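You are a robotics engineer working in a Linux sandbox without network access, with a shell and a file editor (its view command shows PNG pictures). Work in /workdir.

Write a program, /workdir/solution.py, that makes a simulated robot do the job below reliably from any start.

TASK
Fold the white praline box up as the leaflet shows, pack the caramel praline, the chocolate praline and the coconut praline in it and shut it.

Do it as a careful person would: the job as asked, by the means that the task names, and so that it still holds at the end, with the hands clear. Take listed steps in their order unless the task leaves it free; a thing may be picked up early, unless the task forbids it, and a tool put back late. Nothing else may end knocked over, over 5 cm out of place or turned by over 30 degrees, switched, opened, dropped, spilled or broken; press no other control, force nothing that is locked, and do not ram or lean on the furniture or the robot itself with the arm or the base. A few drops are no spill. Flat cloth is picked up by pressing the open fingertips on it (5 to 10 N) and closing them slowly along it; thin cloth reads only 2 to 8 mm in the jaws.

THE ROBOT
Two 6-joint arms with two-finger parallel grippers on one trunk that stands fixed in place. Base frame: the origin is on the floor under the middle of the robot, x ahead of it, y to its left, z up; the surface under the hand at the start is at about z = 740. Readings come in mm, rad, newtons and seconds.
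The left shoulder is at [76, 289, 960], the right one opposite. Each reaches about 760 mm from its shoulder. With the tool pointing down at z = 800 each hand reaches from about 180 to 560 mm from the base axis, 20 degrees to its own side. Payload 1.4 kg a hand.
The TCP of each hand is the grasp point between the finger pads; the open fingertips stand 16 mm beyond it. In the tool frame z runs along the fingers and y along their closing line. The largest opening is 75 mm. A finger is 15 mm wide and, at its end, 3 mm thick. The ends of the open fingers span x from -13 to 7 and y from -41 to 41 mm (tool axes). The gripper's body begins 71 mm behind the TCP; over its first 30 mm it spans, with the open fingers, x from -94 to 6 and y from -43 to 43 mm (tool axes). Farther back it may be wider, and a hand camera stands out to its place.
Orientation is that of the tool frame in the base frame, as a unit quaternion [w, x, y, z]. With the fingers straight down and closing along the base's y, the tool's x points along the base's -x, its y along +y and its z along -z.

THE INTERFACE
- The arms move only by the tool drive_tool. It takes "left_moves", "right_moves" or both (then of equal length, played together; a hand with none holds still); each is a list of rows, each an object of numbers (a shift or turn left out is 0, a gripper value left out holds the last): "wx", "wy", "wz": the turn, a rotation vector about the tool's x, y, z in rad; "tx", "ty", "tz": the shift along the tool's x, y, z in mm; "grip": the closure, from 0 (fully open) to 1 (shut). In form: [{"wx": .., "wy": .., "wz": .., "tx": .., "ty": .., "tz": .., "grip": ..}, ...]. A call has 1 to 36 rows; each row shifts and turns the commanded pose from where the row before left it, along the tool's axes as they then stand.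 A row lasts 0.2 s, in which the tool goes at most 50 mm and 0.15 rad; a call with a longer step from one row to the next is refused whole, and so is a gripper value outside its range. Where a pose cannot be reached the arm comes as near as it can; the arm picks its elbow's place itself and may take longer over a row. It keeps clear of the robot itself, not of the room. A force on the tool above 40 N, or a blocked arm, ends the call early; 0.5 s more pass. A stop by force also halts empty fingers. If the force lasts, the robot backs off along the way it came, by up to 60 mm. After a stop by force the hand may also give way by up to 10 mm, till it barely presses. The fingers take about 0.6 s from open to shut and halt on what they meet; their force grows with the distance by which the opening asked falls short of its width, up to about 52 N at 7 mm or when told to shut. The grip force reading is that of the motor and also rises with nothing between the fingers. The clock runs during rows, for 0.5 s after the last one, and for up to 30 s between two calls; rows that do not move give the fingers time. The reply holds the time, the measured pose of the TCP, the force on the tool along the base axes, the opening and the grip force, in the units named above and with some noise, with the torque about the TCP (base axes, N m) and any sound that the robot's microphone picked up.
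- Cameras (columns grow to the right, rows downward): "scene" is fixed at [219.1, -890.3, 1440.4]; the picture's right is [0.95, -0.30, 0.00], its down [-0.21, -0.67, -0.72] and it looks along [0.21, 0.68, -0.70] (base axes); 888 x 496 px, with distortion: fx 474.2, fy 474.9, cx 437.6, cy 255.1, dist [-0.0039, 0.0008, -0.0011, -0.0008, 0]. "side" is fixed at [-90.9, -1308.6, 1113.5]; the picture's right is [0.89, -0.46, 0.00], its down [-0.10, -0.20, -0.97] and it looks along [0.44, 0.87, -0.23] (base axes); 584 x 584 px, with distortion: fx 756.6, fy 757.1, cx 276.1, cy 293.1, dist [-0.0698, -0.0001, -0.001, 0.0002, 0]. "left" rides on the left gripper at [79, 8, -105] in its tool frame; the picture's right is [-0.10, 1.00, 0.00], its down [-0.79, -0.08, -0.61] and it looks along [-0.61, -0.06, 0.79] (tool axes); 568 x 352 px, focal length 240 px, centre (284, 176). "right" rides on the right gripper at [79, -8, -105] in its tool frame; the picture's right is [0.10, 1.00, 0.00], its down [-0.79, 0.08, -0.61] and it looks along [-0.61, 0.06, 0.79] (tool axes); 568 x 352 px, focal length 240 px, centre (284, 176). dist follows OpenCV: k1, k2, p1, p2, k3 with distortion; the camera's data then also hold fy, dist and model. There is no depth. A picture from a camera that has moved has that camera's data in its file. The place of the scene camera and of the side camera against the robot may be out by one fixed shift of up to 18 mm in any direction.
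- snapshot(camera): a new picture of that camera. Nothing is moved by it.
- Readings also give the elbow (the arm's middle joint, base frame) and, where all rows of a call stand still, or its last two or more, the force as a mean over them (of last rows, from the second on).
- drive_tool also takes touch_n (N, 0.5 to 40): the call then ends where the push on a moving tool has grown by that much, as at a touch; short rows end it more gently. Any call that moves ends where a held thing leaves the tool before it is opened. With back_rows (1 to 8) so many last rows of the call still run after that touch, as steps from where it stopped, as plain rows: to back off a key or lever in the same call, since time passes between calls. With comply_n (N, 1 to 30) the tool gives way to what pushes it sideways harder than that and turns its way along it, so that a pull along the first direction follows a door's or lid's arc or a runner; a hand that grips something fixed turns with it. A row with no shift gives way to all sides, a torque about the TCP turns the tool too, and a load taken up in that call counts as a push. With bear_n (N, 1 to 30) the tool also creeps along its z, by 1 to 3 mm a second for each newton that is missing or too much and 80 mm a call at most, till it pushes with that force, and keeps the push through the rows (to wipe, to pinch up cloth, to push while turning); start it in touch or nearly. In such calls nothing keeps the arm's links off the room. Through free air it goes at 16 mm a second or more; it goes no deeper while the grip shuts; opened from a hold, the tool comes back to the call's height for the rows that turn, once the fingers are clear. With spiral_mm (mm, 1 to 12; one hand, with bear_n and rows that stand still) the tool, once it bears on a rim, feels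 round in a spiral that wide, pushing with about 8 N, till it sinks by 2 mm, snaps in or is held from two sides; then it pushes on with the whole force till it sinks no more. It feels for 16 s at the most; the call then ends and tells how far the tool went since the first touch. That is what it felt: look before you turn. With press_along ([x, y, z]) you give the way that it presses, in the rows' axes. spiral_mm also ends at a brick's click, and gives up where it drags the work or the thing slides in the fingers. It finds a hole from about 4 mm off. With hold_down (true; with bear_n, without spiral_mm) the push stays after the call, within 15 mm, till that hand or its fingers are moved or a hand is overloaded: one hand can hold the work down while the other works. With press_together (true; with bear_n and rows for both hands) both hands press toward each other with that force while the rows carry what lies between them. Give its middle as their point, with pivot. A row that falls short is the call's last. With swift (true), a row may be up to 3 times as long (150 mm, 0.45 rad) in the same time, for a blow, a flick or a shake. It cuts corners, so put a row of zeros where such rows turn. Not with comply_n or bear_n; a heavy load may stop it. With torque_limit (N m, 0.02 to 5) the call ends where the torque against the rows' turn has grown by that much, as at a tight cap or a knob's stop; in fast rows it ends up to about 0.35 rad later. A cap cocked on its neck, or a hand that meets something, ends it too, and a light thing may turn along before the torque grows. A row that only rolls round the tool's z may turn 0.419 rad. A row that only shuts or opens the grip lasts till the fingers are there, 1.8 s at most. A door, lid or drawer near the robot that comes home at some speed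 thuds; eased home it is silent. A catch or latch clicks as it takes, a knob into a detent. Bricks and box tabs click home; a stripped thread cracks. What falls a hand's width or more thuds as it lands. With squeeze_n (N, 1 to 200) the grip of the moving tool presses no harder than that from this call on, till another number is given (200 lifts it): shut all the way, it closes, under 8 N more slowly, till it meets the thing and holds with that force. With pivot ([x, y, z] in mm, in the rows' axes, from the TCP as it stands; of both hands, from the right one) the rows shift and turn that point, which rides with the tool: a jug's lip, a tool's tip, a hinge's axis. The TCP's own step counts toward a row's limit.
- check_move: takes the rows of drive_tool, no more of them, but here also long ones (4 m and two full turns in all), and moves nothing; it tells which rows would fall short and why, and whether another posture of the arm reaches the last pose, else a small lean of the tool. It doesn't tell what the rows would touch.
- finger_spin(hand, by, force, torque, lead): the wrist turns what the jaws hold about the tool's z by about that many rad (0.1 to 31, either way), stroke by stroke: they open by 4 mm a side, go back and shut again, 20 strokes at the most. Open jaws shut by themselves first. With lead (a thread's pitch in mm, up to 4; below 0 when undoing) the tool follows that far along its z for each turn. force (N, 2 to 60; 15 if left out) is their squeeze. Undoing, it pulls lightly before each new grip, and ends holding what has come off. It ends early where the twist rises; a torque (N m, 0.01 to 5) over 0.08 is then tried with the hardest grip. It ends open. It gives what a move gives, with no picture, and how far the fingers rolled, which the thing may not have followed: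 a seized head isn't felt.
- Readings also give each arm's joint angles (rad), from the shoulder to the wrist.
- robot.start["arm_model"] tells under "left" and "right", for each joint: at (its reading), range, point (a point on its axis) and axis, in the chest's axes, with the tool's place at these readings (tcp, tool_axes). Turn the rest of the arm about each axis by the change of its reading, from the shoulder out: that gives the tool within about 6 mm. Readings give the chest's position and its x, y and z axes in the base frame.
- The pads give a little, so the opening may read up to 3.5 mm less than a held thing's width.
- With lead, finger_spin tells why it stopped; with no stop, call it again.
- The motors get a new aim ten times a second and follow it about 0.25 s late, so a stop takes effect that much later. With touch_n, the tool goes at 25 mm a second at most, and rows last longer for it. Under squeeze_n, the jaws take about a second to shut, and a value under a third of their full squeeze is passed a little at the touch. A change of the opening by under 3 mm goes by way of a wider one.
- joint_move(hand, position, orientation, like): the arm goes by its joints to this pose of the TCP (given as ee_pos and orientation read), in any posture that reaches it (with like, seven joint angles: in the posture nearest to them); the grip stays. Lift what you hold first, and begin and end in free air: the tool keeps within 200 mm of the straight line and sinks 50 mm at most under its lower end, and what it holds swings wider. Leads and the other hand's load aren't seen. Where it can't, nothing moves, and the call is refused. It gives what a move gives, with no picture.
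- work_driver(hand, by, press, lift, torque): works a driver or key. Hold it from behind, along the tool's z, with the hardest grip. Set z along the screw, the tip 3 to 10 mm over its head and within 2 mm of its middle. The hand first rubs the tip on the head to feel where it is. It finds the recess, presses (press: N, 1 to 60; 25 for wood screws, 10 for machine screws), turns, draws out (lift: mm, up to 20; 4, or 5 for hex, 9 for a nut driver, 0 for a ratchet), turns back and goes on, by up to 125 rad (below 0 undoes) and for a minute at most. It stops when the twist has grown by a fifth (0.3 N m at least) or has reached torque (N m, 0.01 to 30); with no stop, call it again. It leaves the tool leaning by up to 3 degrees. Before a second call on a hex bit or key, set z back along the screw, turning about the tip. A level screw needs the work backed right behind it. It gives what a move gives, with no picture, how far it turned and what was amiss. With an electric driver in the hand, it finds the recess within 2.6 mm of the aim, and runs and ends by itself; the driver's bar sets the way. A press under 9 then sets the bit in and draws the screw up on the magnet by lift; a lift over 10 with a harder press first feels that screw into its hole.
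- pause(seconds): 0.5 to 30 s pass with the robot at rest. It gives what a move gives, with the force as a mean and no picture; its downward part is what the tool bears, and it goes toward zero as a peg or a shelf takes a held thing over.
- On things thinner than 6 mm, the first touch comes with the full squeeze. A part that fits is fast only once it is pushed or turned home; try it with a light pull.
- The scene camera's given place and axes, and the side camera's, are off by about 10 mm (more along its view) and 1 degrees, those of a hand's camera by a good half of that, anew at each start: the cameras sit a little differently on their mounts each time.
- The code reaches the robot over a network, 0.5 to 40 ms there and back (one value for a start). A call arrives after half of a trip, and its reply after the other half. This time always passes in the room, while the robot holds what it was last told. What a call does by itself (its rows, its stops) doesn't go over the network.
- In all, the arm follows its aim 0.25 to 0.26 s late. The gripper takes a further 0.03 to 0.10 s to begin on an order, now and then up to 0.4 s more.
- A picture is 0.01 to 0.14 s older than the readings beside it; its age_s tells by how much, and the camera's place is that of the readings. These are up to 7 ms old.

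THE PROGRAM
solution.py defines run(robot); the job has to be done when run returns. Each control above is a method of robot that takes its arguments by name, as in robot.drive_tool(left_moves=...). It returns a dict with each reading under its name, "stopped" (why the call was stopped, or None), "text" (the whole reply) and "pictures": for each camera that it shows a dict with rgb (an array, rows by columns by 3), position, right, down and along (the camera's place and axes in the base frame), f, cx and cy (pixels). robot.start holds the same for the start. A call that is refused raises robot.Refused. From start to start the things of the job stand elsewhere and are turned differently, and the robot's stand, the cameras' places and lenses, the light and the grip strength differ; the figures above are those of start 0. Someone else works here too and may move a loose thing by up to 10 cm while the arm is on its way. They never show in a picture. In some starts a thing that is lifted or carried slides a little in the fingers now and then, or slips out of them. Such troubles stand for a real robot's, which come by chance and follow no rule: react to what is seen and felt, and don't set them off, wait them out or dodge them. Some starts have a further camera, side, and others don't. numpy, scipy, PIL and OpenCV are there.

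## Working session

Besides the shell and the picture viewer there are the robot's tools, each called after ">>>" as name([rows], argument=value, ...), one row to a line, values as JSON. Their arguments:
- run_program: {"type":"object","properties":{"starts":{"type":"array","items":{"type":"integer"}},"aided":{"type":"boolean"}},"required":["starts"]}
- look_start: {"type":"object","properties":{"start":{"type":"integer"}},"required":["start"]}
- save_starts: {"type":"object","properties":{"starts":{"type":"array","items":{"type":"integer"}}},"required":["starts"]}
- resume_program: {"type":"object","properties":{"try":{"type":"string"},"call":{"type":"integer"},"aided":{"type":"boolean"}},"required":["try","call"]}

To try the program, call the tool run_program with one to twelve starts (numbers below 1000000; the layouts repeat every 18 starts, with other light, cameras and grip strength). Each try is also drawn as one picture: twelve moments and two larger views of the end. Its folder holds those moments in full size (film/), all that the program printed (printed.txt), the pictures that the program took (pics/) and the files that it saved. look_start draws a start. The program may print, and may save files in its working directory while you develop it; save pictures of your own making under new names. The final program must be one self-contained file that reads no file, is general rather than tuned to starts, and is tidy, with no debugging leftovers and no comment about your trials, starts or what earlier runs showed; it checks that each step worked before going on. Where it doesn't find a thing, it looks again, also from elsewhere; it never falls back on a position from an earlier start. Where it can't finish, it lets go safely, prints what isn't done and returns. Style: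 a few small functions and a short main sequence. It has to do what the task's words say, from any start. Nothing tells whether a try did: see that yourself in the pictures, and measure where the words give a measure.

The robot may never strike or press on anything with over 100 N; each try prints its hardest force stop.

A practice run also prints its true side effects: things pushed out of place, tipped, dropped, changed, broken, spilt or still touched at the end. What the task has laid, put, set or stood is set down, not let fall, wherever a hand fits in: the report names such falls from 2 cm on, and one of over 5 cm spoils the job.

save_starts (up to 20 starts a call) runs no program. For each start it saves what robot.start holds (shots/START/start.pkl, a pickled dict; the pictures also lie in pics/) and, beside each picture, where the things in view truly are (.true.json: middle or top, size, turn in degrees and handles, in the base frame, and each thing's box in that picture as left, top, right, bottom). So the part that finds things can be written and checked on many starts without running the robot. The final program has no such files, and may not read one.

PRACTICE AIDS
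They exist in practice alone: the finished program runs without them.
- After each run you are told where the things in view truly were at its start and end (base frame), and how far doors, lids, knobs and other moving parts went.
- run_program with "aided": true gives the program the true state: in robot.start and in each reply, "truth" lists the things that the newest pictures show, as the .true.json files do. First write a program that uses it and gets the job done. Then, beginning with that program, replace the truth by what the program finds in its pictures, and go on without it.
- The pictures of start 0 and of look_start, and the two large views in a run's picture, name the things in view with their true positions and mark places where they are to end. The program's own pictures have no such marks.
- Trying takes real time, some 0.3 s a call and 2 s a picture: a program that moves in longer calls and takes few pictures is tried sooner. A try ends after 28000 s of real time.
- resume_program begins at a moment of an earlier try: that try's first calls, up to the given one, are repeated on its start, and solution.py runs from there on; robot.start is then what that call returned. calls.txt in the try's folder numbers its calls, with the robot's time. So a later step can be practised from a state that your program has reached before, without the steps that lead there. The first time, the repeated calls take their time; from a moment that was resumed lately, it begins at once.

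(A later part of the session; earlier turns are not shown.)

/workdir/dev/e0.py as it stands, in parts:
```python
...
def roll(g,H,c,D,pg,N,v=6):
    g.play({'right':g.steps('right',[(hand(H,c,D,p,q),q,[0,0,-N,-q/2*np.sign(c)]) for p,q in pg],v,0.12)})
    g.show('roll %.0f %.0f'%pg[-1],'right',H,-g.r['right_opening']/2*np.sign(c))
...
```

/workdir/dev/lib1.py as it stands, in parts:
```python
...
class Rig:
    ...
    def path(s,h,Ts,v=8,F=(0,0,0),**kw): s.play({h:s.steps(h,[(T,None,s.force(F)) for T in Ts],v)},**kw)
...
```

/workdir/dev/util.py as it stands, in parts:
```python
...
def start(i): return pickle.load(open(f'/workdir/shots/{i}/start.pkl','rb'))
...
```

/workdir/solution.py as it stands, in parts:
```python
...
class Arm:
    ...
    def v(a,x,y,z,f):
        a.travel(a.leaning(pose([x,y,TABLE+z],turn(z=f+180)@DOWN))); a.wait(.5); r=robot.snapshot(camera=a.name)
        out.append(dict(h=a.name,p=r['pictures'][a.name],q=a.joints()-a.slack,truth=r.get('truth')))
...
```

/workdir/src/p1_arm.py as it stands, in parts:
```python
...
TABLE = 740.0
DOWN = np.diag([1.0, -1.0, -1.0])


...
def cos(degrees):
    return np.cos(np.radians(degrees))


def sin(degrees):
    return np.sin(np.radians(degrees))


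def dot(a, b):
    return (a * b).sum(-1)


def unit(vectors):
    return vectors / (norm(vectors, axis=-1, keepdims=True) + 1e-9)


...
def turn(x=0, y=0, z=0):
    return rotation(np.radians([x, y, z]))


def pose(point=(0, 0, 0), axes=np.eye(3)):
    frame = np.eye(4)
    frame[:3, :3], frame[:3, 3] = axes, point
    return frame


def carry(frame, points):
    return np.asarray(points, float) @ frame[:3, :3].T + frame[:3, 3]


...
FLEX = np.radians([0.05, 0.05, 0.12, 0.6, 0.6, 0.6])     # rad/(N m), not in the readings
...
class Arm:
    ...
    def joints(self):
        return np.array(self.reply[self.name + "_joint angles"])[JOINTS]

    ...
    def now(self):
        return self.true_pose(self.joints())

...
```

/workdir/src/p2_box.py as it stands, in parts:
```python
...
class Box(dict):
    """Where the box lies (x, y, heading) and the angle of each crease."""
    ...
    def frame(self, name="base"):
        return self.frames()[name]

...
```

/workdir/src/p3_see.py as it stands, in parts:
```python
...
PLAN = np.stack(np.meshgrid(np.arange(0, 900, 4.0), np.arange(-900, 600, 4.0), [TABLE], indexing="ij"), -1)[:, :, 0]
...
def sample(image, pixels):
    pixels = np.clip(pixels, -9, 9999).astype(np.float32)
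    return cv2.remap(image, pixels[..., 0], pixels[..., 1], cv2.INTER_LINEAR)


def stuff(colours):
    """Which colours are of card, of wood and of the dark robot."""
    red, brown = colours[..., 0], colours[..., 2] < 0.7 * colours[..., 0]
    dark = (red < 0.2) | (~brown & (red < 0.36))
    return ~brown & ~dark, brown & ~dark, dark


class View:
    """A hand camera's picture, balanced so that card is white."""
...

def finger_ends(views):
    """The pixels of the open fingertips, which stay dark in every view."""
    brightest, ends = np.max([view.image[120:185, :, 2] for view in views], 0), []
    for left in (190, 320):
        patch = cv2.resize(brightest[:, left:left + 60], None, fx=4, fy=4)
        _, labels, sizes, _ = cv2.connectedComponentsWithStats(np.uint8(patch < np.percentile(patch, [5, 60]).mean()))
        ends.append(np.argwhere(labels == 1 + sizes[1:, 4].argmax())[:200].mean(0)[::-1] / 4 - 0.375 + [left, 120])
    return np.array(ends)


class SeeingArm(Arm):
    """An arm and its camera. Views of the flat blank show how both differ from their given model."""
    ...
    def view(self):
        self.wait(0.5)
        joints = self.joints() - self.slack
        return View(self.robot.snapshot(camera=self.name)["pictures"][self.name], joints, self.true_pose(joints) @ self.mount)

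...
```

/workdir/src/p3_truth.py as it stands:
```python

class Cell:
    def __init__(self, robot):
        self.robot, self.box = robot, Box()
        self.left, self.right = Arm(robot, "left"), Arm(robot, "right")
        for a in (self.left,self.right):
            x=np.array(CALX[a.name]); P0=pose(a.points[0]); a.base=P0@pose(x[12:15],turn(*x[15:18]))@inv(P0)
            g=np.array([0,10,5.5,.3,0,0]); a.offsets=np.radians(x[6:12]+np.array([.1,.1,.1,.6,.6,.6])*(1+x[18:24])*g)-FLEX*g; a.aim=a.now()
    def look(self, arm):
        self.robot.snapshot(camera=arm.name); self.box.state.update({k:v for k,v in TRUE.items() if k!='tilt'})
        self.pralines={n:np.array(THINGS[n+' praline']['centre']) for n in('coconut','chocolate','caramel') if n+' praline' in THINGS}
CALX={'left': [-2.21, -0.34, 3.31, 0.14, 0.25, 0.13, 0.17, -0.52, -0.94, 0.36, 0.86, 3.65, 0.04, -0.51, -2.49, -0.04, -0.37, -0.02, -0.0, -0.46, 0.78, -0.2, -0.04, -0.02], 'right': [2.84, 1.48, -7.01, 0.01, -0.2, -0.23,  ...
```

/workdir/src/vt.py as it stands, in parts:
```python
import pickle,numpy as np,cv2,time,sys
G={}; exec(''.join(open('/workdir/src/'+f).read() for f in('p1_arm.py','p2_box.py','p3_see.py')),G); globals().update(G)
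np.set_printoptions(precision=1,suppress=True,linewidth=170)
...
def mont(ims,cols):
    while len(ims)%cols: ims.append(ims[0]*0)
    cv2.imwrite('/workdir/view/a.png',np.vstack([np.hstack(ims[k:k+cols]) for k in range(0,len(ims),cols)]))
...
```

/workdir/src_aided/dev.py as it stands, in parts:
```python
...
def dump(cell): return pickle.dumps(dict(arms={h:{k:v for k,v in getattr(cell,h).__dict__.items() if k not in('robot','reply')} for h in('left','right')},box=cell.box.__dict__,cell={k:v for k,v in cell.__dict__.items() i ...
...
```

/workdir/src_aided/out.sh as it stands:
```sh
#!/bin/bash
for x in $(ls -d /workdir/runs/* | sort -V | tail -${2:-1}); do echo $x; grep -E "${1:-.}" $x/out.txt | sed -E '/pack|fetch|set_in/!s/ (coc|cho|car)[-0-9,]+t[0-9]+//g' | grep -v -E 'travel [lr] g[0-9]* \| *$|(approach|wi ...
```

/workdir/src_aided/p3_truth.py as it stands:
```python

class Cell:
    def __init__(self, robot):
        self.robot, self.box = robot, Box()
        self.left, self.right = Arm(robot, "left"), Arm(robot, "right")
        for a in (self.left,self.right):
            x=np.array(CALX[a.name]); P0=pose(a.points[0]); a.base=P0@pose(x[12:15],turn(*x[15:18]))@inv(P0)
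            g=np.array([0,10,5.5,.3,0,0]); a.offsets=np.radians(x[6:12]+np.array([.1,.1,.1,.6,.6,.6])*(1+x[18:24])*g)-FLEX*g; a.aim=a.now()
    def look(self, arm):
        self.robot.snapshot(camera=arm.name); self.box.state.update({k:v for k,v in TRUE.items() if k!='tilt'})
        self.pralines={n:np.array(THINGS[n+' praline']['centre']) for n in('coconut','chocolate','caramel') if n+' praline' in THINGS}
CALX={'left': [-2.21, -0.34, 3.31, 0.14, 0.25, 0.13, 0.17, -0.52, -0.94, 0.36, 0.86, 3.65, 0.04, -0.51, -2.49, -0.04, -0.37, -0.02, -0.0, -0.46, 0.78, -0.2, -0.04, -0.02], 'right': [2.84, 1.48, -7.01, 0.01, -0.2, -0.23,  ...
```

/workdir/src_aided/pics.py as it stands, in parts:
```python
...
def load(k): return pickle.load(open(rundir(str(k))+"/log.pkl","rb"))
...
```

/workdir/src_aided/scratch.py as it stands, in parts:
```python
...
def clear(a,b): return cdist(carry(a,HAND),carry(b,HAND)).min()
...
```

View /workdir/view/a.png

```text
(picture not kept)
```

```bash
cd /workdir/src; cat > /tmp/t4.py <<'E'
import sys; sys.path.insert(0,'/workdir/src')
from vt import *
O=pickle.load(open('/tmp/o63.pkl','rb')); ims=[]
def mk(t): v=View.__new__(View); v.image,v.camera,v.focal,v.centre=t; return v
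def map_table(views, blank):
    colours = np.array([view.colours(PLAN) for view in views])
    colours = np.ma.median(np.ma.array(colours, mask=np.stack([stuff(colours)[2]] * 3, -1)), 0)
    x, y, _ = np.moveaxis(carry(inv(blank.frame()), PLAN), -1, 0)
    colours[(abs(x + 87) < 308) & (abs(y) < 158)] = np.ma.masked
    greyness = np.ma.median((colours[..., 2] / colours[..., 0])[:, abs(PLAN[0, :, 1] + 200) < 350], 1)
    steps = np.ma.filled(greyness[:100] + greyness[1:101] - greyness[5:105] - greyness[6:106], 0)
    edge = PLAN[steps.argmax() + 3, 0, 0] if steps.max() > 0.2 else 0
    taken = cv2.medianBlur(np.uint8(np.ma.filled(colours[..., 2] > 0.55, False) & (PLAN[..., 0] > max(edge + 12, 200))), 3)
    print(steps.max(),np.sort(steps)[-9:], greyness[steps.argmax():][:7].round(2))
    return edge, 4 * cv2.distanceTransform(1 - taken, cv2.DIST_L2, 5), colours
np.set_printoptions(precision=2)
for s,(V,T,b) in O.items():
    e,room,c=map_table([mk(t) for t in V[4:]],Box(b)); print(s,e)
    im=np.uint8(np.clip(c.filled(0)[...,::-1]*200,0,255)); im[room==0]=(255,0,0); im[int(e/4)]=(0,255,0); ims.append(cv2.resize(im[::-1,::-1],None,fx=1.5,fy=1.5))
mont(ims,2)
E
python3 /tmp/t4.py
```

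```text
0.7487545 [0.49 0.51 0.56 0.58 0.61 0.61 0.71 0.71 0.75] [0.8799999952316284 0.8600000143051147 0.8299999833106995 0.75 0.5600000023841858 0.5 0.49000000953674316]
0 280.0
1.0903875 [0.38 0.42 0.56 0.63 0.66 0.72 0.77 1.01 1.09] [0.8600000143051147 0.7699999809265137 0.2800000011920929 0.25999999046325684 0.25 0.25999999046325684 0.2800000011920929]
2 148.0
0.7217859 [0.42 0.58 0.62 0.63 0.64 0.66 0.71 0.72 0.72] [1.1799999475479126 1.1799999475479126 1.190000057220459 0.8799999952316284 0.8399999737739563 0.8199999928474426 0.8199999928474426]
4 84.0
0.89057696 [0.53 0.54 0.57 0.6  0.61 0.64 0.65 0.69 0.89] [1.309999942779541 1.2300000190734863 1.1100000143051147 1.1100000143051147 1.149999976158142 0.8299999833106995 0.8299999833106995]
6 76.0
```

View /workdir/view/a.png

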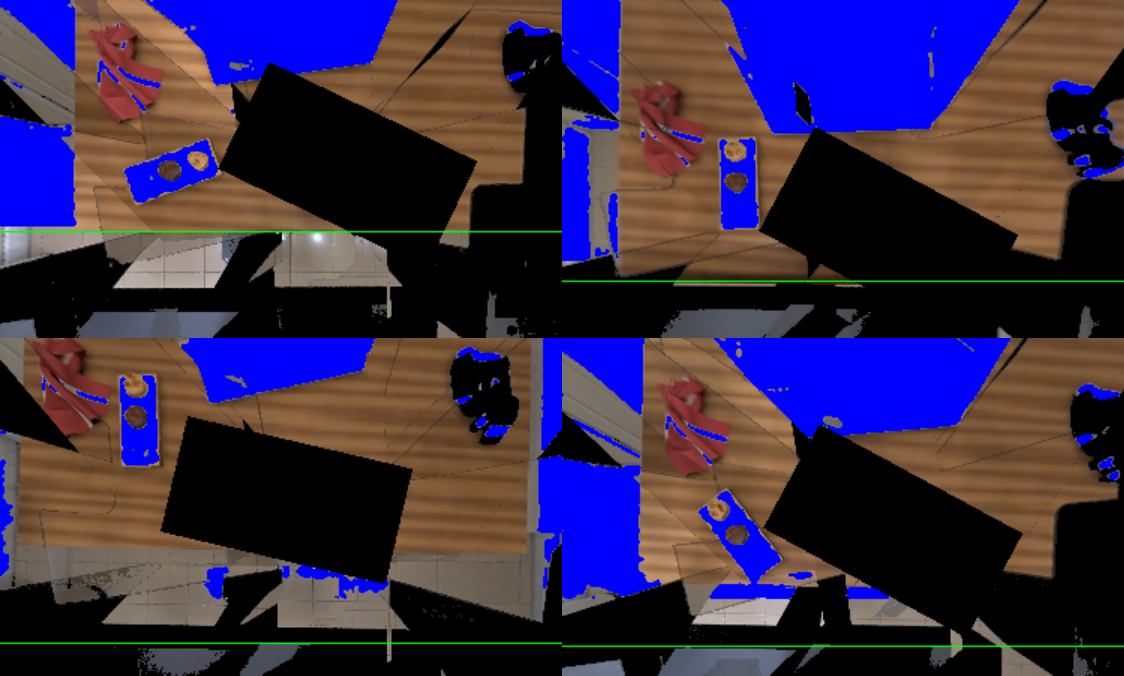

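```bash
cd /workdir/src; cat > /tmp/t5.py <<'E'
import sys; sys.path.insert(0,'/workdir/src')
from vt import *
O=pickle.load(open('/tmp/o63.pkl','rb')); ims=[]
def mk(t): v=View.__new__(View); v.image,v.camera,v.focal,v.centre=t; return v
RING=np.array([[cos(a),sin(a),0] for a in range(0,360,15)])
def roundness(self, centres):
    sight = (centres - self.camera[:3, 3])[:, None]
    rim = centres[:, None] + 5 * np.tanh(-4 * dot(RING, sight) / sight[..., 2])[..., None] * [0, 0, 1]
    logs = cv2.GaussianBlur(np.log(self.image + 0.1), None, 1)
    slopes = [cv2.Sobel(logs, -1, *way) / 8 for way in ((1, 0), (0, 1))]
    best = 0
    for radius in (24.5, 27.5):
        pixels = self.pixels(rim + radius * RING)
        u, v = np.moveaxis(unit(self.pixels(rim + radius * RING + np.roll(RING, 6, 0)) - pixels)[..., None], -2, 0)
        right, down = (sample(slope, pixels) for slope in slopes)
        across, along = norm(right * v - down * u, axis=-1), norm(right * u + down * v, axis=-1)
        best = np.maximum(best, (across - 1.5 * along) / (across + 0.02))
    return best.mean(1)
np.set_printoptions(precision=2)
for s,(V,T,b) in O.items():
    P={n[:3]:np.array(t['centre']) for n,t in T.items() if n.endswith('praline')}
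    for k in (0,2,3,5):
        v=mk(V[k]); t=time.time(); C=PLAN[50:205,150:350].reshape(-1,3)+[0,0,18]; sc=roundness(v,C); out=[]; m=sc.reshape(155,200).copy()
        for _ in range(5):
            c=C[sc.argmax()]; F=c+np.mgrid[-4:5,-4:5,0:1].reshape(3,-1).T; r=roundness(v,F); c=F[r.argmax()]; sc[norm(C-c,axis=1)<45]=0
            n=min(P,key=lambda n:norm(P[n]-c)); col=np.median(v.colours(c+[0,0,8]+RING*np.array([6,12,18])[:,None,None]),(0,1))
            out.append(f"{r.max():.2f} "+(f"{n}{(c-P[n])[:2].astype(int)}{col[0]:.2f}/{col[2]/col[0]:.2f}" if norm(P[n]-c)<45 else '--'))
        print(s,k,' | '.join(out),round(time.time()-t,1))
E
python3 /tmp/t5.py
```

```text
0 0 0.54 car[  5 -14]1.00/0.49 | 0.52 cho[  0 -12]0.49/0.56 | 0.47 coc[-7 -3]0.24/0.79 | 0.46 -- | 0.42 -- 0.4
0 2 0.85 cho[-37 -13]0.36/0.44 | 0.81 car[-34  -8]0.74/0.40 | 0.49 -- | 0.46 -- | 0.42 -- 0.3
0 3 0.83 cho[-29   6]0.51/0.45 | 0.56 -- | 0.53 coc[-35   1]0.99/0.90 | 0.43 car[-23  11]0.51/0.36 | 0.45 -- 0.3
0 5 0.88 cho[2 0]0.49/0.54 | 0.84 car[ 2 -1]1.28/0.50 | 0.60 coc[ 2 -4]1.28/1.01 | 0.53 -- | 0.46 -- 0.3
2 0 0.87 cho[3 4]0.46/0.49 | 0.58 coc[6 8]1.04/0.96 | 0.47 -- | 0.45 -- | 0.42 -- 0.3
2 2 0.86 cho[ 6 -2]0.40/0.39 | 0.78 car[ 4 -2]0.77/0.36 | 0.57 coc[ 9 -1]1.00/0.92 | 0.53 -- | 0.50 -- 0.3
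2 3 0.86 cho[3 4]0.47/0.44 | 0.72 car[2 2]0.88/0.41 | 0.63 coc[6 7]0.99/0.90 | 0.44 -- | 0.45 -- 0.3
2 5 0.84 cho[7 0]0.37/0.48 | 0.81 car[6 0]0.78/0.44 | 0.58 coc[14 -6]0.98/0.90 | 0.46 -- | 0.41 -- 0.3
4 0 0.88 cho[ 3 -8]0.50/0.43 | 0.59 car[ 4 -8]0.87/0.43 | 0.51 coc[ 2 -7]1.00/0.91 | 0.45 -- | 0.44 -- 0.3
4 2 0.69 cho[ -1 -14]0.46/0.44 | 0.56 coc[  5 -14]1.02/0.92 | 0.46 -- | 0.45 -- | 0.43 -- 0.3
4 3 0.89 cho[  1 -11]0.48/0.43 | 0.56 car[ -3 -13]0.61/0.44 | 0.51 coc[ 2 -9]1.01/0.92 | 0.47 -- | 0.47 -- 0.3
4 5 0.89 cho[  6 -16]0.41/0.40 | 0.71 car[  4 -17]0.82/0.41 | 0.46 -- | 0.46 coc[  5 -13]0.95/0.91 | 0.44 -- 0.3
6 0 0.87 cho[-27 -20]0.46/0.54 | 0.70 car[-25 -21]0.79/0.48 | 0.63 coc[-28 -17]1.15/0.94 | 0.46 -- | 0.44 -- 0.3
6 2 0.81 cho[4 6]0.38/0.44 | 0.63 coc[ 1 12]1.19/0.95 | 0.53 car[14 -6]0.74/0.43 | 0.49 -- | 0.48 -- 0.3
6 3 0.84 cho[-16 -11]0.43/0.51 | 0.74 car[-18 -17]0.88/0.44 | 0.58 coc[-14  -8]1.09/0.93 | 0.42 -- | 0.39 -- 0.3
6 5 0.85 cho[  8 -10]0.49/0.57 | 0.78 car[  9 -12]0.95/0.46 | 0.63 coc[ 14 -10]1.26/1.01 | 0.46 -- | 0.41 -- 0.3
```

```bash
cd /workdir/src; cat > /tmp/t6.py <<'E'
import sys; sys.path.insert(0,'/workdir/src')
from vt import *
O=pickle.load(open('/tmp/o63.pkl','rb')); ims=[]
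def mk(t): v=View.__new__(View); v.image,v.camera,v.focal,v.centre=t; return v
g=np.moveaxis(np.mgrid[-50:50:.6,-50:50:.6,0:1][...,0],0,-1)
for s,k in((2,2),(4,3),(6,5)):
    V,T,b=O[s]
    for n,t in T.items():
        if n.endswith('praline'): ims.append(np.uint8(np.clip(mk(V[k]).colours(g+t['centre'])[...,::-1]*190,0,255)))
exec(open('/workdir/src_aided/p3_truth.py').read().split('\n')[-2] if 0 else [l for l in open('/workdir/src_aided/p3_truth.py') if l.startswith('CALX')][0])
class R: start=pickle.load(open('/workdir/shots/13/start.pkl','rb'))
a=SeeingArm(R,'left'); x=np.array(CALX['left']); P0=pose(a.points[0]); a.base=P0@pose(x[12:15],turn(*x[15:18]))@inv(P0); gg=np.array([0,10,5.5,.3,0,0]); a.offsets=np.radians(x[6:12]+np.array([.1,.1,.1,.6,.6,.6])*(1+x[18:24])*gg)-FLEX*gg; a.mount=a.mount@pose(x[:3],turn(*x[3:6]))
L=[e for e in pickle.load(open('/workdir/runs/059_start13/log.pkl','rb'))]; W=[]; T={}
for e in L:
    if 'left_joint angles' in e['r']: a.reply=e['r']
    T.update({t['name']:t for t in e['r'].get('truth',[])})
    if e['name']=='snapshot' and 'left' in e['r']['pictures'] and 309<e['n']<362:
        v=View(e['r']['pictures']['left'],a.joints(),a.now()@a.mount); W.append(((v.image,v.camera,v.focal,v.centre),dict(T)))
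pickle.dump(W,open('/tmp/w59.pkl','wb')); print(len(W))
for w,T in (W[1],W[5],W[-1]):
    for n,t in T.items():
        if n.endswith('praline'): ims.append(np.uint8(np.clip(mk(w).colours(g+t['centre'])[...,::-1]*190,0,255)))
mont(ims,9)
E
python3 /tmp/t6.py
```

```text
13
```

View /workdir/view/a.png

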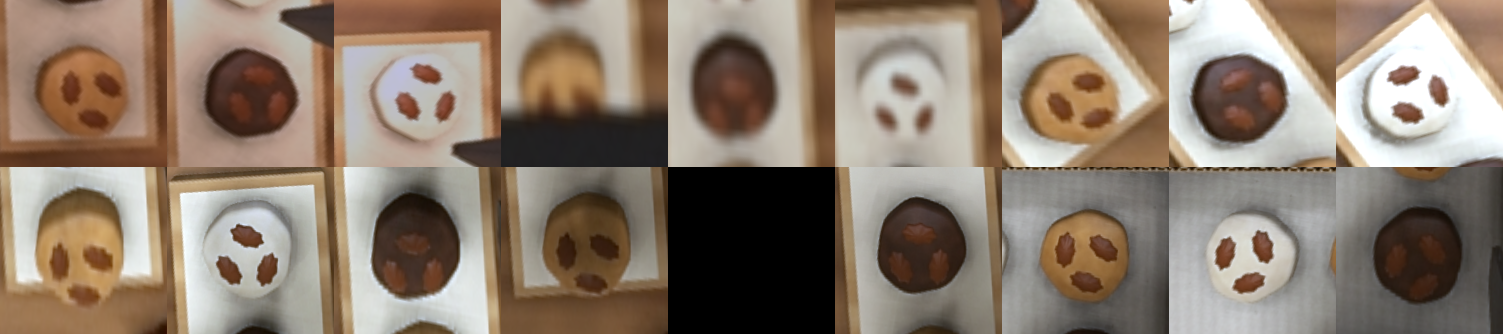

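```bash
cd /workdir/src; cat > /tmp/t5.py <<'E'
import sys; sys.path.insert(0,'/workdir/src')
from vt import *
O=pickle.load(open('/tmp/o63.pkl','rb')); ims=[]
def mk(t): v=View.__new__(View); v.image,v.camera,v.focal,v.centre=t; return v
TOPS=np.moveaxis(np.mgrid[150:900:1.5,-400:550:1.5,TABLE+27:TABLE+28][...,0],0,-1)
def pralines(self):
    colours = self.colours(TOPS)
    redness = cv2.GaussianBlur(np.log((colours[..., 0] + 0.02) / (colours[..., 1] + 0.02)), None, 1.2)
    around = 1.5 * np.add(*np.mgrid[-14:15, -14:15] * np.array([1, 1j])[:, None, None])
    disc, pattern = abs(around) < 21, np.exp(3j * np.angle(around) - ((abs(around) - 14) / 6) ** 2)
    mean, power = (cv2.filter2D(image, -1, disc / disc.sum()) for image in (redness, redness ** 2))
    strength = np.hypot(*(cv2.filter2D(redness, -1, part / norm(part)) for part in (pattern.real, pattern.imag)))
    return strength / np.sqrt(disc.sum() * (power - mean ** 2 + 0.04 ** 2)), colours
def rep(tag,v,T):
    P={n[:3]:np.array(t['centre']) for n,t in T.items() if n.endswith('praline')}; sc,col=pralines(v); out=[]
    for _ in range(4):
        i=np.unravel_index(sc.argmax(),sc.shape); c=TOPS[i]; r=sc[i]; d=norm(TOPS-c,axis=2); sc[d<45]=0; k=np.median(col[d<20],0); lo,hi=np.percentile(col[d<19][:,0],[12,88]); rd=col[d<19]; o=np.argsort(rd[:,0]/(rd[:,1]+.01)); al=np.median(rd[o[-80:]],0); bd=np.median(rd[o[:200]],0)
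        n=min(P,key=lambda n:norm(P[n]-c)); out.append(f"{r:.2f} "+(f"{n}{(c-P[n])[:2].round().astype(int)}{bd[0]/al[0]:.2f}/{bd[2]/bd[0]/(al[2]/al[0]):.2f}" if norm(P[n]-c)<45 else '--'))
    print(tag,' | '.join(out))
for s,(V,T,b) in O.items():
    for k in (0,2,3,5): rep((s,k),mk(V[k]),T)
for i,(w,T) in enumerate(pickle.load(open('/tmp/w59.pkl','rb'))): rep(i,mk(w),T)
E
python3 /tmp/t5.py
```

```text
(0, 0) 0.62 -- | 0.62 -- | 0.61 -- | 0.57 coc[-6  0]1.57/1.90
(0, 2) 0.67 -- | 0.60 -- | 0.58 -- | 0.58 coc[-39 -18]1.93/2.14
(0, 3) 0.68 -- | 0.67 coc[-32   3]1.69/2.64 | 0.64 -- | 0.63 --
(0, 5) 0.74 coc[4 0]2.19/3.21 | 0.66 car[4 0]1.68/2.28 | 0.62 -- | 0.60 --
(2, 0) 0.74 coc[6 4]1.70/2.45 | 0.64 -- | 0.64 -- | 0.63 --
(2, 2) 0.73 coc[8 1]1.51/2.87 | 0.72 -- | 0.64 car[ 5 -2]1.62/1.77 | 0.64 --
(2, 3) 0.72 coc[6 4]1.62/2.90 | 0.70 car[4 2]1.57/1.74 | 0.62 -- | 0.58 --
(2, 5) 0.71 coc[9 1]1.88/2.01 | 0.62 car[6 0]1.56/1.57 | 0.57 -- | 0.55 --
(4, 0) 0.67 -- | 0.67 coc[ 4 -8]1.75/1.55 | 0.66 car[  4 -10]1.36/1.62 | 0.60 --
(4, 2) 0.68 coc[  4 -12]1.76/1.67 | 0.64 -- | 0.61 -- | 0.58 --
(4, 3) 0.71 coc[  3 -10]1.78/1.68 | 0.55 car[10 20]0.59/1.82 | 0.55 -- | 0.52 --
(4, 5) 0.69 car[  8 -17]1.69/3.31 | 0.66 coc[  6 -12]2.19/2.98 | 0.61 -- | 0.56 cho[ 0 16]2.65/2.35
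(6, 0) 0.73 coc[-28 -20]2.03/2.25 | 0.63 -- | 0.62 car[-25 -21]1.62/1.61 | 0.61 --
(6, 2) 0.74 coc[ 3 14]1.95/2.49 | 0.63 -- | 0.62 -- | 0.58 --
(6, 3) 0.71 coc[-15  -7]1.92/2.50 | 0.66 -- | 0.64 -- | 0.62 --
(6, 5) 0.73 coc[ 8 -6]2.10/2.43 | 0.67 car[11 -9]1.67/2.07 | 0.61 -- | 0.59 --
0 0.73 coc[0 0]1.96/2.81 | 0.68 car[-1 -1]1.62/2.14 | 0.66 -- | 0.63 --
1 0.71 coc[-2  0]2.05/3.13 | 0.71 car[-4 -1]1.60/2.00 | 0.62 -- | 0.60 --
2 0.71 car[-2  0]1.62/1.84 | 0.69 cho[ 22 -10]1.95/2.48 | 0.63 -- | 0.56 cho[-20   7]1.97/2.86
3 0.64 -- | 0.55 -- | 0.55 -- | 0.48 --
4 0.69 coc[0 3]2.01/3.02 | 0.45 -- | 0.44 -- | 0.43 --
5 0.65 car[-6  2]1.84/1.62 | 0.62 -- | 0.53 -- | 0.52 --
6 0.63 -- | 0.61 car[-22  10]0.67/1.53 | 0.52 -- | 0.51 --
7 0.66 -- | 0.65 coc[-2 10]1.92/2.83 | 0.51 -- | 0.50 --
8 0.69 coc[3 4]1.93/2.84 | 0.46 cho[0 2]0.69/1.70 | 0.45 -- | 0.43 --
9 0.68 car[-1 -1]1.75/1.98 | 0.63 -- | 0.61 -- | 0.60 --
10 0.64 -- | 0.63 -- | 0.55 -- | 0.55 --
11 0.65 coc[-4  6]1.92/3.11 | 0.62 cho[-22 -10]1.59/2.04 | 0.59 -- | 0.54 --
12 0.75 -- | 0.69 coc[0 2]1.94/3.00 | 0.64 -- | 0.61 car[0 2]1.72/2.09
```

```bash
cd /workdir/src; python3 - <<'E'
s=open('p3_see.py').read()
s=s.replace('''

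def finger_ends(views):''','''
    def roundness(self, centres):
        """How much of a praline's rim shows round each of these points."""
        sight, best = (centres - self.camera[:3, 3])[:, None], 0
        rim = centres[:, None] + 5 * np.tanh(-4 * dot(RING, sight) / sight[..., 2])[..., None] * UP
        logs = cv2.GaussianBlur(np.log(self.image + 0.1), None, 1)
        for radius in (24.5, 27.5):
            pixels = self.pixels(rim + radius * RING)
            u, v = np.moveaxis(unit(self.pixels(rim + radius * RING + np.roll(RING, 6, 0)) - pixels)[..., None], -2, 0)
            right, down = (sample(cv2.Sobel(logs, -1, *way) / 8, pixels) for way in ((1, 0), (0, 1)))
            across, along = norm(right * v - down * u, axis=-1), norm(right * u + down * v, axis=-1)
            best = np.maximum(best, (across - 1.5 * along) / (across + 0.02))
        return best.mean(1)

    def almonds(self, centres):
        """How much darker three almonds are than the praline's top between them."""
        shade = np.log(self.colours(centres[:, None] + 14 * RING + 9 * UP)[..., 1] + 0.1).reshape(-1, 3, 8)
        middle = np.log(self.colours(centres[:, None] + 3 * RING[::8] + 9 * UP)[..., 1] + 0.1).min(1, keepdims=True)
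        return np.clip((np.minimum(np.roll(shade.min(1), 4, 1), middle) - shade.max(1)).max(1), 0, 0.35)

    def pralines(self):
        """The middles of the pralines in view, by name."""
        centres, found = PLAN[40:, 120:].reshape(-1, 3)[::2] + 17 * UP, {}
        scores = self.roundness(centres) + self.almonds(centres)
        for _ in range(8):
            near = centres[scores.argmax()] + np.mgrid[-5:6, -5:6, :1].reshape(3, -1).T
            fine = self.roundness(near) + self.almonds(near)
            centre = near[fine > fine.max() - 0.08].mean(0)
            scores[norm(centres - centre, axis=1) < 45] = 0
            red, _, blue = np.median(self.colours(centre + 9 * UP + RING * [[[4]], [[20]]]), (0, 1))
            name = "chocolate" if self.almonds(near).max() < 0.18 else "coconut" if blue > 0.68 * red else "caramel"
            DBG.append((name, fine.max(), centre, self.almonds(near).max(), red, blue / (red + 1e-6)))
            if fine.max() > 0.74:
                found.setdefault(name, centre)
        return found


def finger_ends(views):''')
s=s.replace('''FLAWS =''','''RING = np.array([[cos(angle), sin(angle), 0] for angle in range(0, 360, 15)])
DBG = []
FLAWS =''',1)
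open('p3_see.py','w').write(s)
a=open('p1_arm.py').read()
a=a.replace('''DOWN = np.diag([1.0, -1.0, -1.0])
''','''UP = np.array([0, 0, 1.0])
DOWN = np.diag([1.0, -1.0, -1.0])
''')
open('p1_arm.py','w').write(a)
E
cat > /tmp/t5.py <<'E'
import sys; sys.path.insert(0,'/workdir/src')
from vt import *
O=pickle.load(open('/tmp/o63.pkl','rb')); ims=[]
def mk(t): v=View.__new__(View); v.image,v.camera,v.focal,v.centre=t; return v
def rep(tag,v,T):
    P={n[:3]:np.array(t['centre']) for n,t in T.items() if n.endswith('praline')}; DBG.clear(); v.pralines(); out=[]; cl=0
    for nm,r,c,al,red,br in DBG:
        n=min(P,key=lambda n:norm(P[n]-c))
        if norm(P[n]-c)<42: out.append(f"{r:.2f} {n}{'' if n==nm[:3] else '!'+nm[:3]}{(c-P[n])[:2].round().astype(int)}{al:.2f}/{br:.2f}")
        else: cl=max(cl,r)
    print(tag,'%.2f'%cl,' | '.join(out))
for s,(V,T,b) in O.items():
    for k in (0,2,3,5): rep((s,k),mk(V[k]),T)
for i,(w,T) in enumerate(pickle.load(open('/tmp/w59.pkl','rb'))): rep(i,mk(w),T)
E
time python3 /tmp/t5.py
```

```text
(0, 0) 0.49 0.87 car[ 10 -13]0.35/0.48 | 0.53 cho[  2 -10]0.00/0.58 | 0.46 coc!cho[-5 -4]0.05/0.85
(0, 2) 0.70 1.16 car[-33  -7]0.35/0.40 | 0.85 cho[-37 -13]0.00/0.49
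(0, 3) 0.56 0.84 cho[-28   6]0.00/0.50 | 0.87 coc[-33   4]0.35/0.91
(0, 5) 0.53 1.19 car[2 0]0.35/0.50 | 0.94 coc[ 4 -1]0.35/1.02 | 0.88 cho[2 1]0.00/0.59
(2, 0) 0.53 0.93 coc[6 4]0.35/1.08 | 0.87 cho[4 4]0.00/0.55
(2, 2) 0.53 1.14 car[ 4 -1]0.35/0.36 | 0.92 coc[8 0]0.35/0.99 | 0.86 cho[ 6 -1]0.00/0.43
(2, 3) 0.55 1.06 car[3 2]0.35/0.41 | 0.97 coc[6 4]0.35/1.02 | 0.88 cho[5 3]0.03/0.49
(2, 5) 0.46 1.16 car[6 0]0.35/0.44 | 0.84 cho[8 0]0.01/0.54 | 0.91 coc[10  0]0.35/0.94
(4, 0) 0.50 0.94 car[  6 -10]0.35/0.46 | 0.88 cho[ 5 -9]0.00/0.43 | 0.85 coc[ 5 -8]0.35/0.93
(4, 2) 0.67 0.91 coc[  5 -12]0.35/0.94 | 0.69 cho[  1 -13]0.00/0.43
(4, 3) 0.51 0.89 cho[  3 -11]0.00/0.44 | 0.87 coc[  4 -10]0.35/0.95 | 0.56 car!cho[  1 -13]0.00/0.51
(4, 5) 0.47 1.06 car[  7 -15]0.35/0.44 | 0.90 cho[  8 -14]0.02/0.45 | 0.74 coc[ 10 -13]0.35/0.92
(6, 0) 0.54 0.98 coc[-28 -20]0.35/0.95 | 0.86 cho[-26 -22]0.00/0.62 | 0.88 car[-24 -26]0.31/0.47
(6, 2) 0.49 0.99 coc[ 2 14]0.35/0.96 | 0.85 car[ 9 -1]0.35/0.42 | 0.81 cho[5 7]0.00/0.50
(6, 3) 0.56 1.09 car[-15 -15]0.35/0.45 | 0.99 coc[-16  -6]0.35/0.95 | 0.84 cho[-16 -11]0.00/0.58
(6, 5) 0.47 1.13 car[  9 -10]0.35/0.49 | 0.99 coc[10 -7]0.35/1.05 | 0.85 cho[ 9 -9]0.00/0.62
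0 0.50 1.09 car[-2  1]0.35/0.45 | 0.99 coc[-1 -1]0.35/0.98 | 0.86 cho[-1 -1]0.02/0.60
1 0.61 1.00 coc[-3 -1]0.35/0.99 | 1.04 car[-3 -2]0.35/0.49 | 0.86 cho[-2 -2]0.02/0.59
2 0.61 0.99 car[-2  0]0.35/0.47 | 0.61 cho!coc[26 22]0.35/0.96
3 0.51 
4 0.66 0.98 coc[1 2]0.35/0.88
5 0.62 1.04 car[-5  2]0.35/0.40 | 0.86 cho[-3  2]0.03/0.52
6 0.60 
7 0.51 0.95 coc[-1 11]0.35/0.93
8 0.52 1.00 coc[3 5]0.35/0.93 | 0.83 cho[0 2]0.00/0.49
9 0.61 1.07 car[-2 -1]0.35/0.44
10 0.56 
11 0.54 0.92 coc[-5  7]0.35/0.94 | 0.65 cho!car[-20 -10]0.35/0.39
12 0.61 1.08 car[0 1]0.35/0.42 | 0.96 coc[1 2]0.35/0.94 | 0.85 cho[-2  0]0.00/0.47
real	0m10.547s
user	0m9.579s
sys	0m1.264s
```

```bash
cd /workdir; grep -h -i -E "click|left the tool|REFUSED|stopped" runs/0[2-6]*/out.txt | sed -E 's/^[0-9]+ //' | cut -c1-230 | tail -22; grep -E "pinch_hom|raise_fro|roll_over" runs/0{45,46,47}_start13/out.txt | cut -d: -f2- | cut -c1-150 | tail -32
```

```text
EXC <run_path>.Failed: the right arm was stopped: stopped in row 18 (right hand): the arm was blocked (hand on something outside); the commanded pose is now the measured one ['run:549', 'main:558', 'fold_flap:415', 'prise:365', 'm
fold_flap/prise r e 0,-2,-1 F 0,3,1 g34/0 | 415,-162 FS14 stopped in row 17 (right hand): the held thing left the tool; the commanded pose is now the measured one
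EXC <run_path>.Failed: the right arm was stopped: stopped in row 17 (right hand): the held thing left the tool; the commanded pose is now the measured one ['run:550', 'main:559', 'fold_flap:416', 'prise:366', 'move:195', 'drive:20
approach/travel REFUSED it found no way there; nothing moved
EXC Refused: it found no way there; nothing moved ['run:577', 'main:591', '<lambda>:590', 'ears:587', 'fold_ear:492', 'approach:256', 'travel:159', 'call:553', 'call:67', '_answer:53']
approach/travel REFUSED it found no way there; nothing moved
EXC <run_path>.Stopped: the right arm was stopped: out of reach ['run:581', 'main:595', '<lambda>:594', 'ears:591', 'fold_ear:496', 'approach:260', 'travel:166', 'move:203', 'drive:219']
raise_fro/prise r e 5,4,1 F 0,0,1 g31/0 | 406,-198 FS82 FF112 WT-1 IW9 stopped in row 18 (right hand): the held thing left the tool; the commanded pose is now the measured one
lift_inne/prise r e -4,1,-33 F 1,0,2 g40 | 403,-211 FF87 NB86 FB86 FW-1 WT-1 IW16 stopped in row 4 (right hand): the force on the tool passed its limit at 40 N (the readings are from after the stop); the commanded pose is now the 
EXC <run_path>.Stopped: the right arm was stopped: stopped in row 4 (right hand): the force on the tool passed its limit at 40 N (the readings are from after the stop); the commanded pose is now the measured one ['run:605', 'main:
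roll_fron l e -3,5,-4 F -1,-1,0 g27 | 413,-202 NB87 WT17 stopped in row 3 (left hand): the held thing left the tool; the commanded pose is now the measured one
roll_fron l e -3,6,-3 F -7,-8,-1 g21 | 414,-201 h87 NS91 NB85 FW91 WT29 IW133 stopped in row 2 (left hand): the held thing left the tool; the commanded pose is now the measured one
EXC <run_path>.Stopped: the right arm was stopped: out of reach ['run:601', 'main:634', '<lambda>:633', 'press_top:623', 'move:203', 'drive:219']
EXC <run_path>.Stopped: the right arm was stopped: out of reach ['run:601', 'main:635', '<lambda>:634', 'press_top:620', 'move:203', 'drive:219']
roll_over l e -2,-2,4 F 0,0,0 g23 | t1 NS90 FS90 FW89 WT95 IW64 stopped in row 3 (left hand): the held thing left the tool; the commanded pose is now the measured one
pinch_hom/follow l e -3,-3,8 F 2,2,1 g25 | NF90 IW64 stopped in row 3 (left hand): the held thing left the tool; the commanded pose is now the measured one
pinch_hom l e -1,0,-2 F 8,4,14 g10/33 | WT80 IW101 heard: click, click
lift_lid r e -115,2,-132 F 2,5,0 g2/58 | 393,-200 t8 LID2 TF89 stopped in row 7 (left hand): the held thing left the tool; the commanded pose is now the measured one
shut_lid r e -118,0,-38 F 0,1,1 g0 | 396,-194 h91 t8 BW11 LID47 TF87 stopped in row 22 (left hand): the held thing left the tool; the commanded pose is now the measured one
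EXC <run_path>.Stopped: the right arm was stopped: out of reach ['run:704', 'main:740', '<lambda>:738', 'fold_flap:428', 'press_over:409', 'move:203', 'drive:219']
fold_flap/prise r e 3,1,3 F 0,0,0 g42 | NW20 stopped in row 15 (right hand): the force on the tool passed its limit at 40 N (the readings are from after the stop); the commanded pose is now the measured one
EXC <run_path>.Stopped: the right arm was stopped: stopped in row 15 (right hand): the force on the tool passed its limit at 40 N (the readings are from after the stop); the commanded pose is now the measured one ['run:772', 'main
165 roll_over/follow l e -3,-1,2 F 2,1,-1 g19 | FS89 FW72 WT2 IW23
166 roll_over/follow l e -2,0,0 F 10,7,1 g19 | NF90 FF90 FW90 WT6 IW28
167 roll_over/follow l e -1,0,0 F 9,3,9 g19 | FW91 WT23 IW45
168 roll_over/follow l e -1,-1,-2 F 2,-1,12 g19 | NF91 FF91 FW90 WT65 IW42
169 roll_over/follow l e -2,0,-2 F 6,3,13 g20 | NF90 FF90 WT89
171 roll_over/follow l e -2,-1,-6 F 3,2,0 g23 | WT74 IW30
172 roll_over/follow l e -3,1,4 F 3,2,5 g55 | 404,-198 NB87 WT55 IW25
173 roll_over/follow l e 2,-1,-3 F 7,6,4 g50 | FW88 WT86 IW37
174 pinch_hom/follow l e -1,-1,1 F 11,7,3 g37 | WT89 IW49
EXC <run_path>.Failed: the left hand cannot reach [ 361. -106.  760.] ['run:634', 'main:668', '<lambda>:667', 'pinch_home:569', 'follow:564', 'move:19
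174 pinch_hom/follow l e -1,-1,2 F 7,4,3 g37 | NF89 WT88 IW50
175 pinch_hom/follow l e -3,-1,3 F 7,4,2 g33 | FS90 NF91 FW89 WT92 IW54
176 pinch_hom/follow l e -3,-3,8 F 2,2,1 g25 | NF90 IW64 stopped in row 3 (left hand): the held thing left the tool; the commanded pose is now the mea
177 pinch_hom/follow l e -2,-4,11 F -7,-5,4 g11 | 404,-199 FW90 WT71 IW103
178 pinch_hom/shut l e -1,-3,9 F -3,-2,3 g10/23 | WT70 IW108
180 pinch_hom/shut l e 0,-3,9 F -3,-2,3 g9/25 | 404,-198 IW110
181 pinch_hom/shut l e 0,-3,9 F -4,-1,2 g9/25 | 
182 pinch_hom l e -2,-3,8 F 2,1,1 g13 | IW104
183 pinch_hom l e -2,-3,8 F 2,2,1 g40 | NF89 FW87 WT68 IW85
184 pinch_hom/withdraw l e 2,1,-3 F 1,1,-3 g40 | NF88 FF88 FW52 WT52 IW62
174 pinch_hom/follow l e 0,-1,2 F 9,5,3 g35 | WT93 IW47
175 pinch_hom/follow l e -2,-2,1 F 6,3,3 g33 | t1 NS90 FS90 NF91 FW89 WT96 IW54
176 pinch_hom/follow l e -1,-3,6 F -10,-5,1 g22 | t0 NS89 FW90 WT92 IW69
177 pinch_hom/follow l e -1,-4,8 F -11,-8,2 g11 | NF90 WT70 IW105
178 pinch_hom/shut l e -1,-4,8 F -8,-5,2 g9/33 | IW110
180 pinch_hom l e -1,0,0 F -2,-1,11 g9/32 | 
181 pinch_hom l e -1,0,-2 F 10,5,15 g9/34 | WT74 IW106
182 pinch_hom l e -1,0,-2 F 8,4,14 g10/33 | WT80 IW101 heard: click, click
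183 pinch_hom l e 0,1,-5 F -3,-3,27 g10/26 | 
186 pinch_hom l e -1,-1,0 F 8,6,2 g10/26 | 
187 pinch_hom l e -1,-1,2 F 7,6,0 g40 | WT79 IW100
188 pinch_hom/withdraw l e 0,0,-2 F 5,4,-1 g40 | 
```

```bash
cd /workdir; grep -h -E "lift_lid|swing_lid|tuck_in|back_up" runs/0{59,61}_start13/out.txt | sed -E 's/ (coc|cho|car)[-0-9,]+t[0-9]+//g' | cut -c1-130
```

```text
362 back_up/withdraw l e -3,0,-6 F -3,-2,-1 g66 | 
364 back_up/approach l e 1,1,-3 F 2,1,4 g0 | 
365 back_up l e -3,0,0 F 4,9,3 g0 | 
369 lift_lid/take_flap r e 3,1,-1 F -1,-1,3 g27 | 
370 lift_lid/take_flap r e -1,1,-6 F -4,-3,4 g3 | 399,-130 TF78
372 lift_lid r e 1,0,0 F -7,4,0 g3/22 | 402,-128 LID18 TF86
374 lift_lid r e -1,0,-1 F 2,4,2 g3/23 | 401,-128 LID6 TF89
375 lift_lid r e 0,1,1 F -1,0,-5 g70 | LID4 TF56
377 swing_lid r e -11,-6,34 F 3,7,14 g2 | 407,-159 h91 LID0 TF66
378 swing_lid r e -5,-9,4 F -2,-1,1 g2 | 419,-119 LID92 TF-35
379 swing_lid r e -1,-27,29 F 0,2,7 g2 | 427,-154 h111 t9 FS89 WT90 IW89 LID127 NW114 FG114 TF-117
380 tuck_in l e 1,0,-1 F 11,7,-3 g42 | h110 NB172
381 tuck_in l e 1,0,-2 F 0,-2,2 g42 | 
383 tuck_in r e 15,-49,68 F -2,6,20 g3 | 453,-239 h112 t3 WT86 IW93 NW117 FG117 TF-118
384 tuck_in r e 13,-48,64 F -4,3,15 g2 | 459,-230 h110 t1 NS88 FS88 FW90 WT83 IW96 NW118 FG118 TF-116
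386 tuck_in l e -9,8,4 F -2,-2,0 g32 | 459,-229 WT80 IW99 LID126 NW120 FG120
388 tuck_in l e -8,7,7 F -1,-1,2 g32 | WT79 NW121 FG121 TF-117
390 tuck_in l e 0,-1,0 F 8,7,1 g65 | LID125
391 tuck_in l e 16,1,-23 F -1,0,2 g65 | 460,-229 NW122 FG122
394 tuck_in l e 10,1,-19 F -7,-6,-3 g65 | 
395 tuck_in/withdraw l e 3,-3,-5 F 3,3,-5 g65 | LID123
396 tuck_in r e 12,-48,51 F 7,4,7 g2 | 462,-259 t0 TF-115
397 tuck_in/withdraw r e 0,-11,6 F 1,0,-3 g2 | 382,-266 h103 t14 NB169 FB169 LID116 NW101 FG100 TF-89
378 swing_lid r e 2,0,-1 F 0,-1,3 g0 | 
379 swing_lid r e -3,1,-4 F -3,-6,0 g0 | BW74 LID18
380 swing_lid r e 4,-1,5 F 0,0,4 g0 | IW89 BW90 LID66
381 tuck_in l e 0,1,-1 F 6,7,-2 g42 | NB90 FB90
382 tuck_in l e 1,0,0 F 3,2,2 g42 | LID72
384 tuck_in r e -1,1,-3 F -1,-1,4 g0 | 
385 tuck_in r e 1,4,-3 F -3,-4,-3 g0 |
387 tuck_in l e -3,1,7 F 2,0,2 g32 | NB89 FB89 BW86 LID76 TF97
389 tuck_in l e -3,1,5 F 1,-1,3 g32 | WT90 BW87 LID83 NW95 TF96
391 tuck_in l e -7,-2,8 F 3,4,3 g65 | 403,-98 h89 WT91 LID84 TF91
392 tuck_in l e -13,-3,22 F 3,3,15 g64 | 
395 tuck_in l e -13,-5,23 F 3,5,9 g64 | 
396 tuck_in/withdraw l e -1,2,-2 F 1,0,-4 g65 | 402,-94 h90 TF91
397 tuck_in r e -1,0,0 F 1,0,-3 g0 | 
398 tuck_in/withdraw r e 1,0,1 F 1,0,-4 g0 | 
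```

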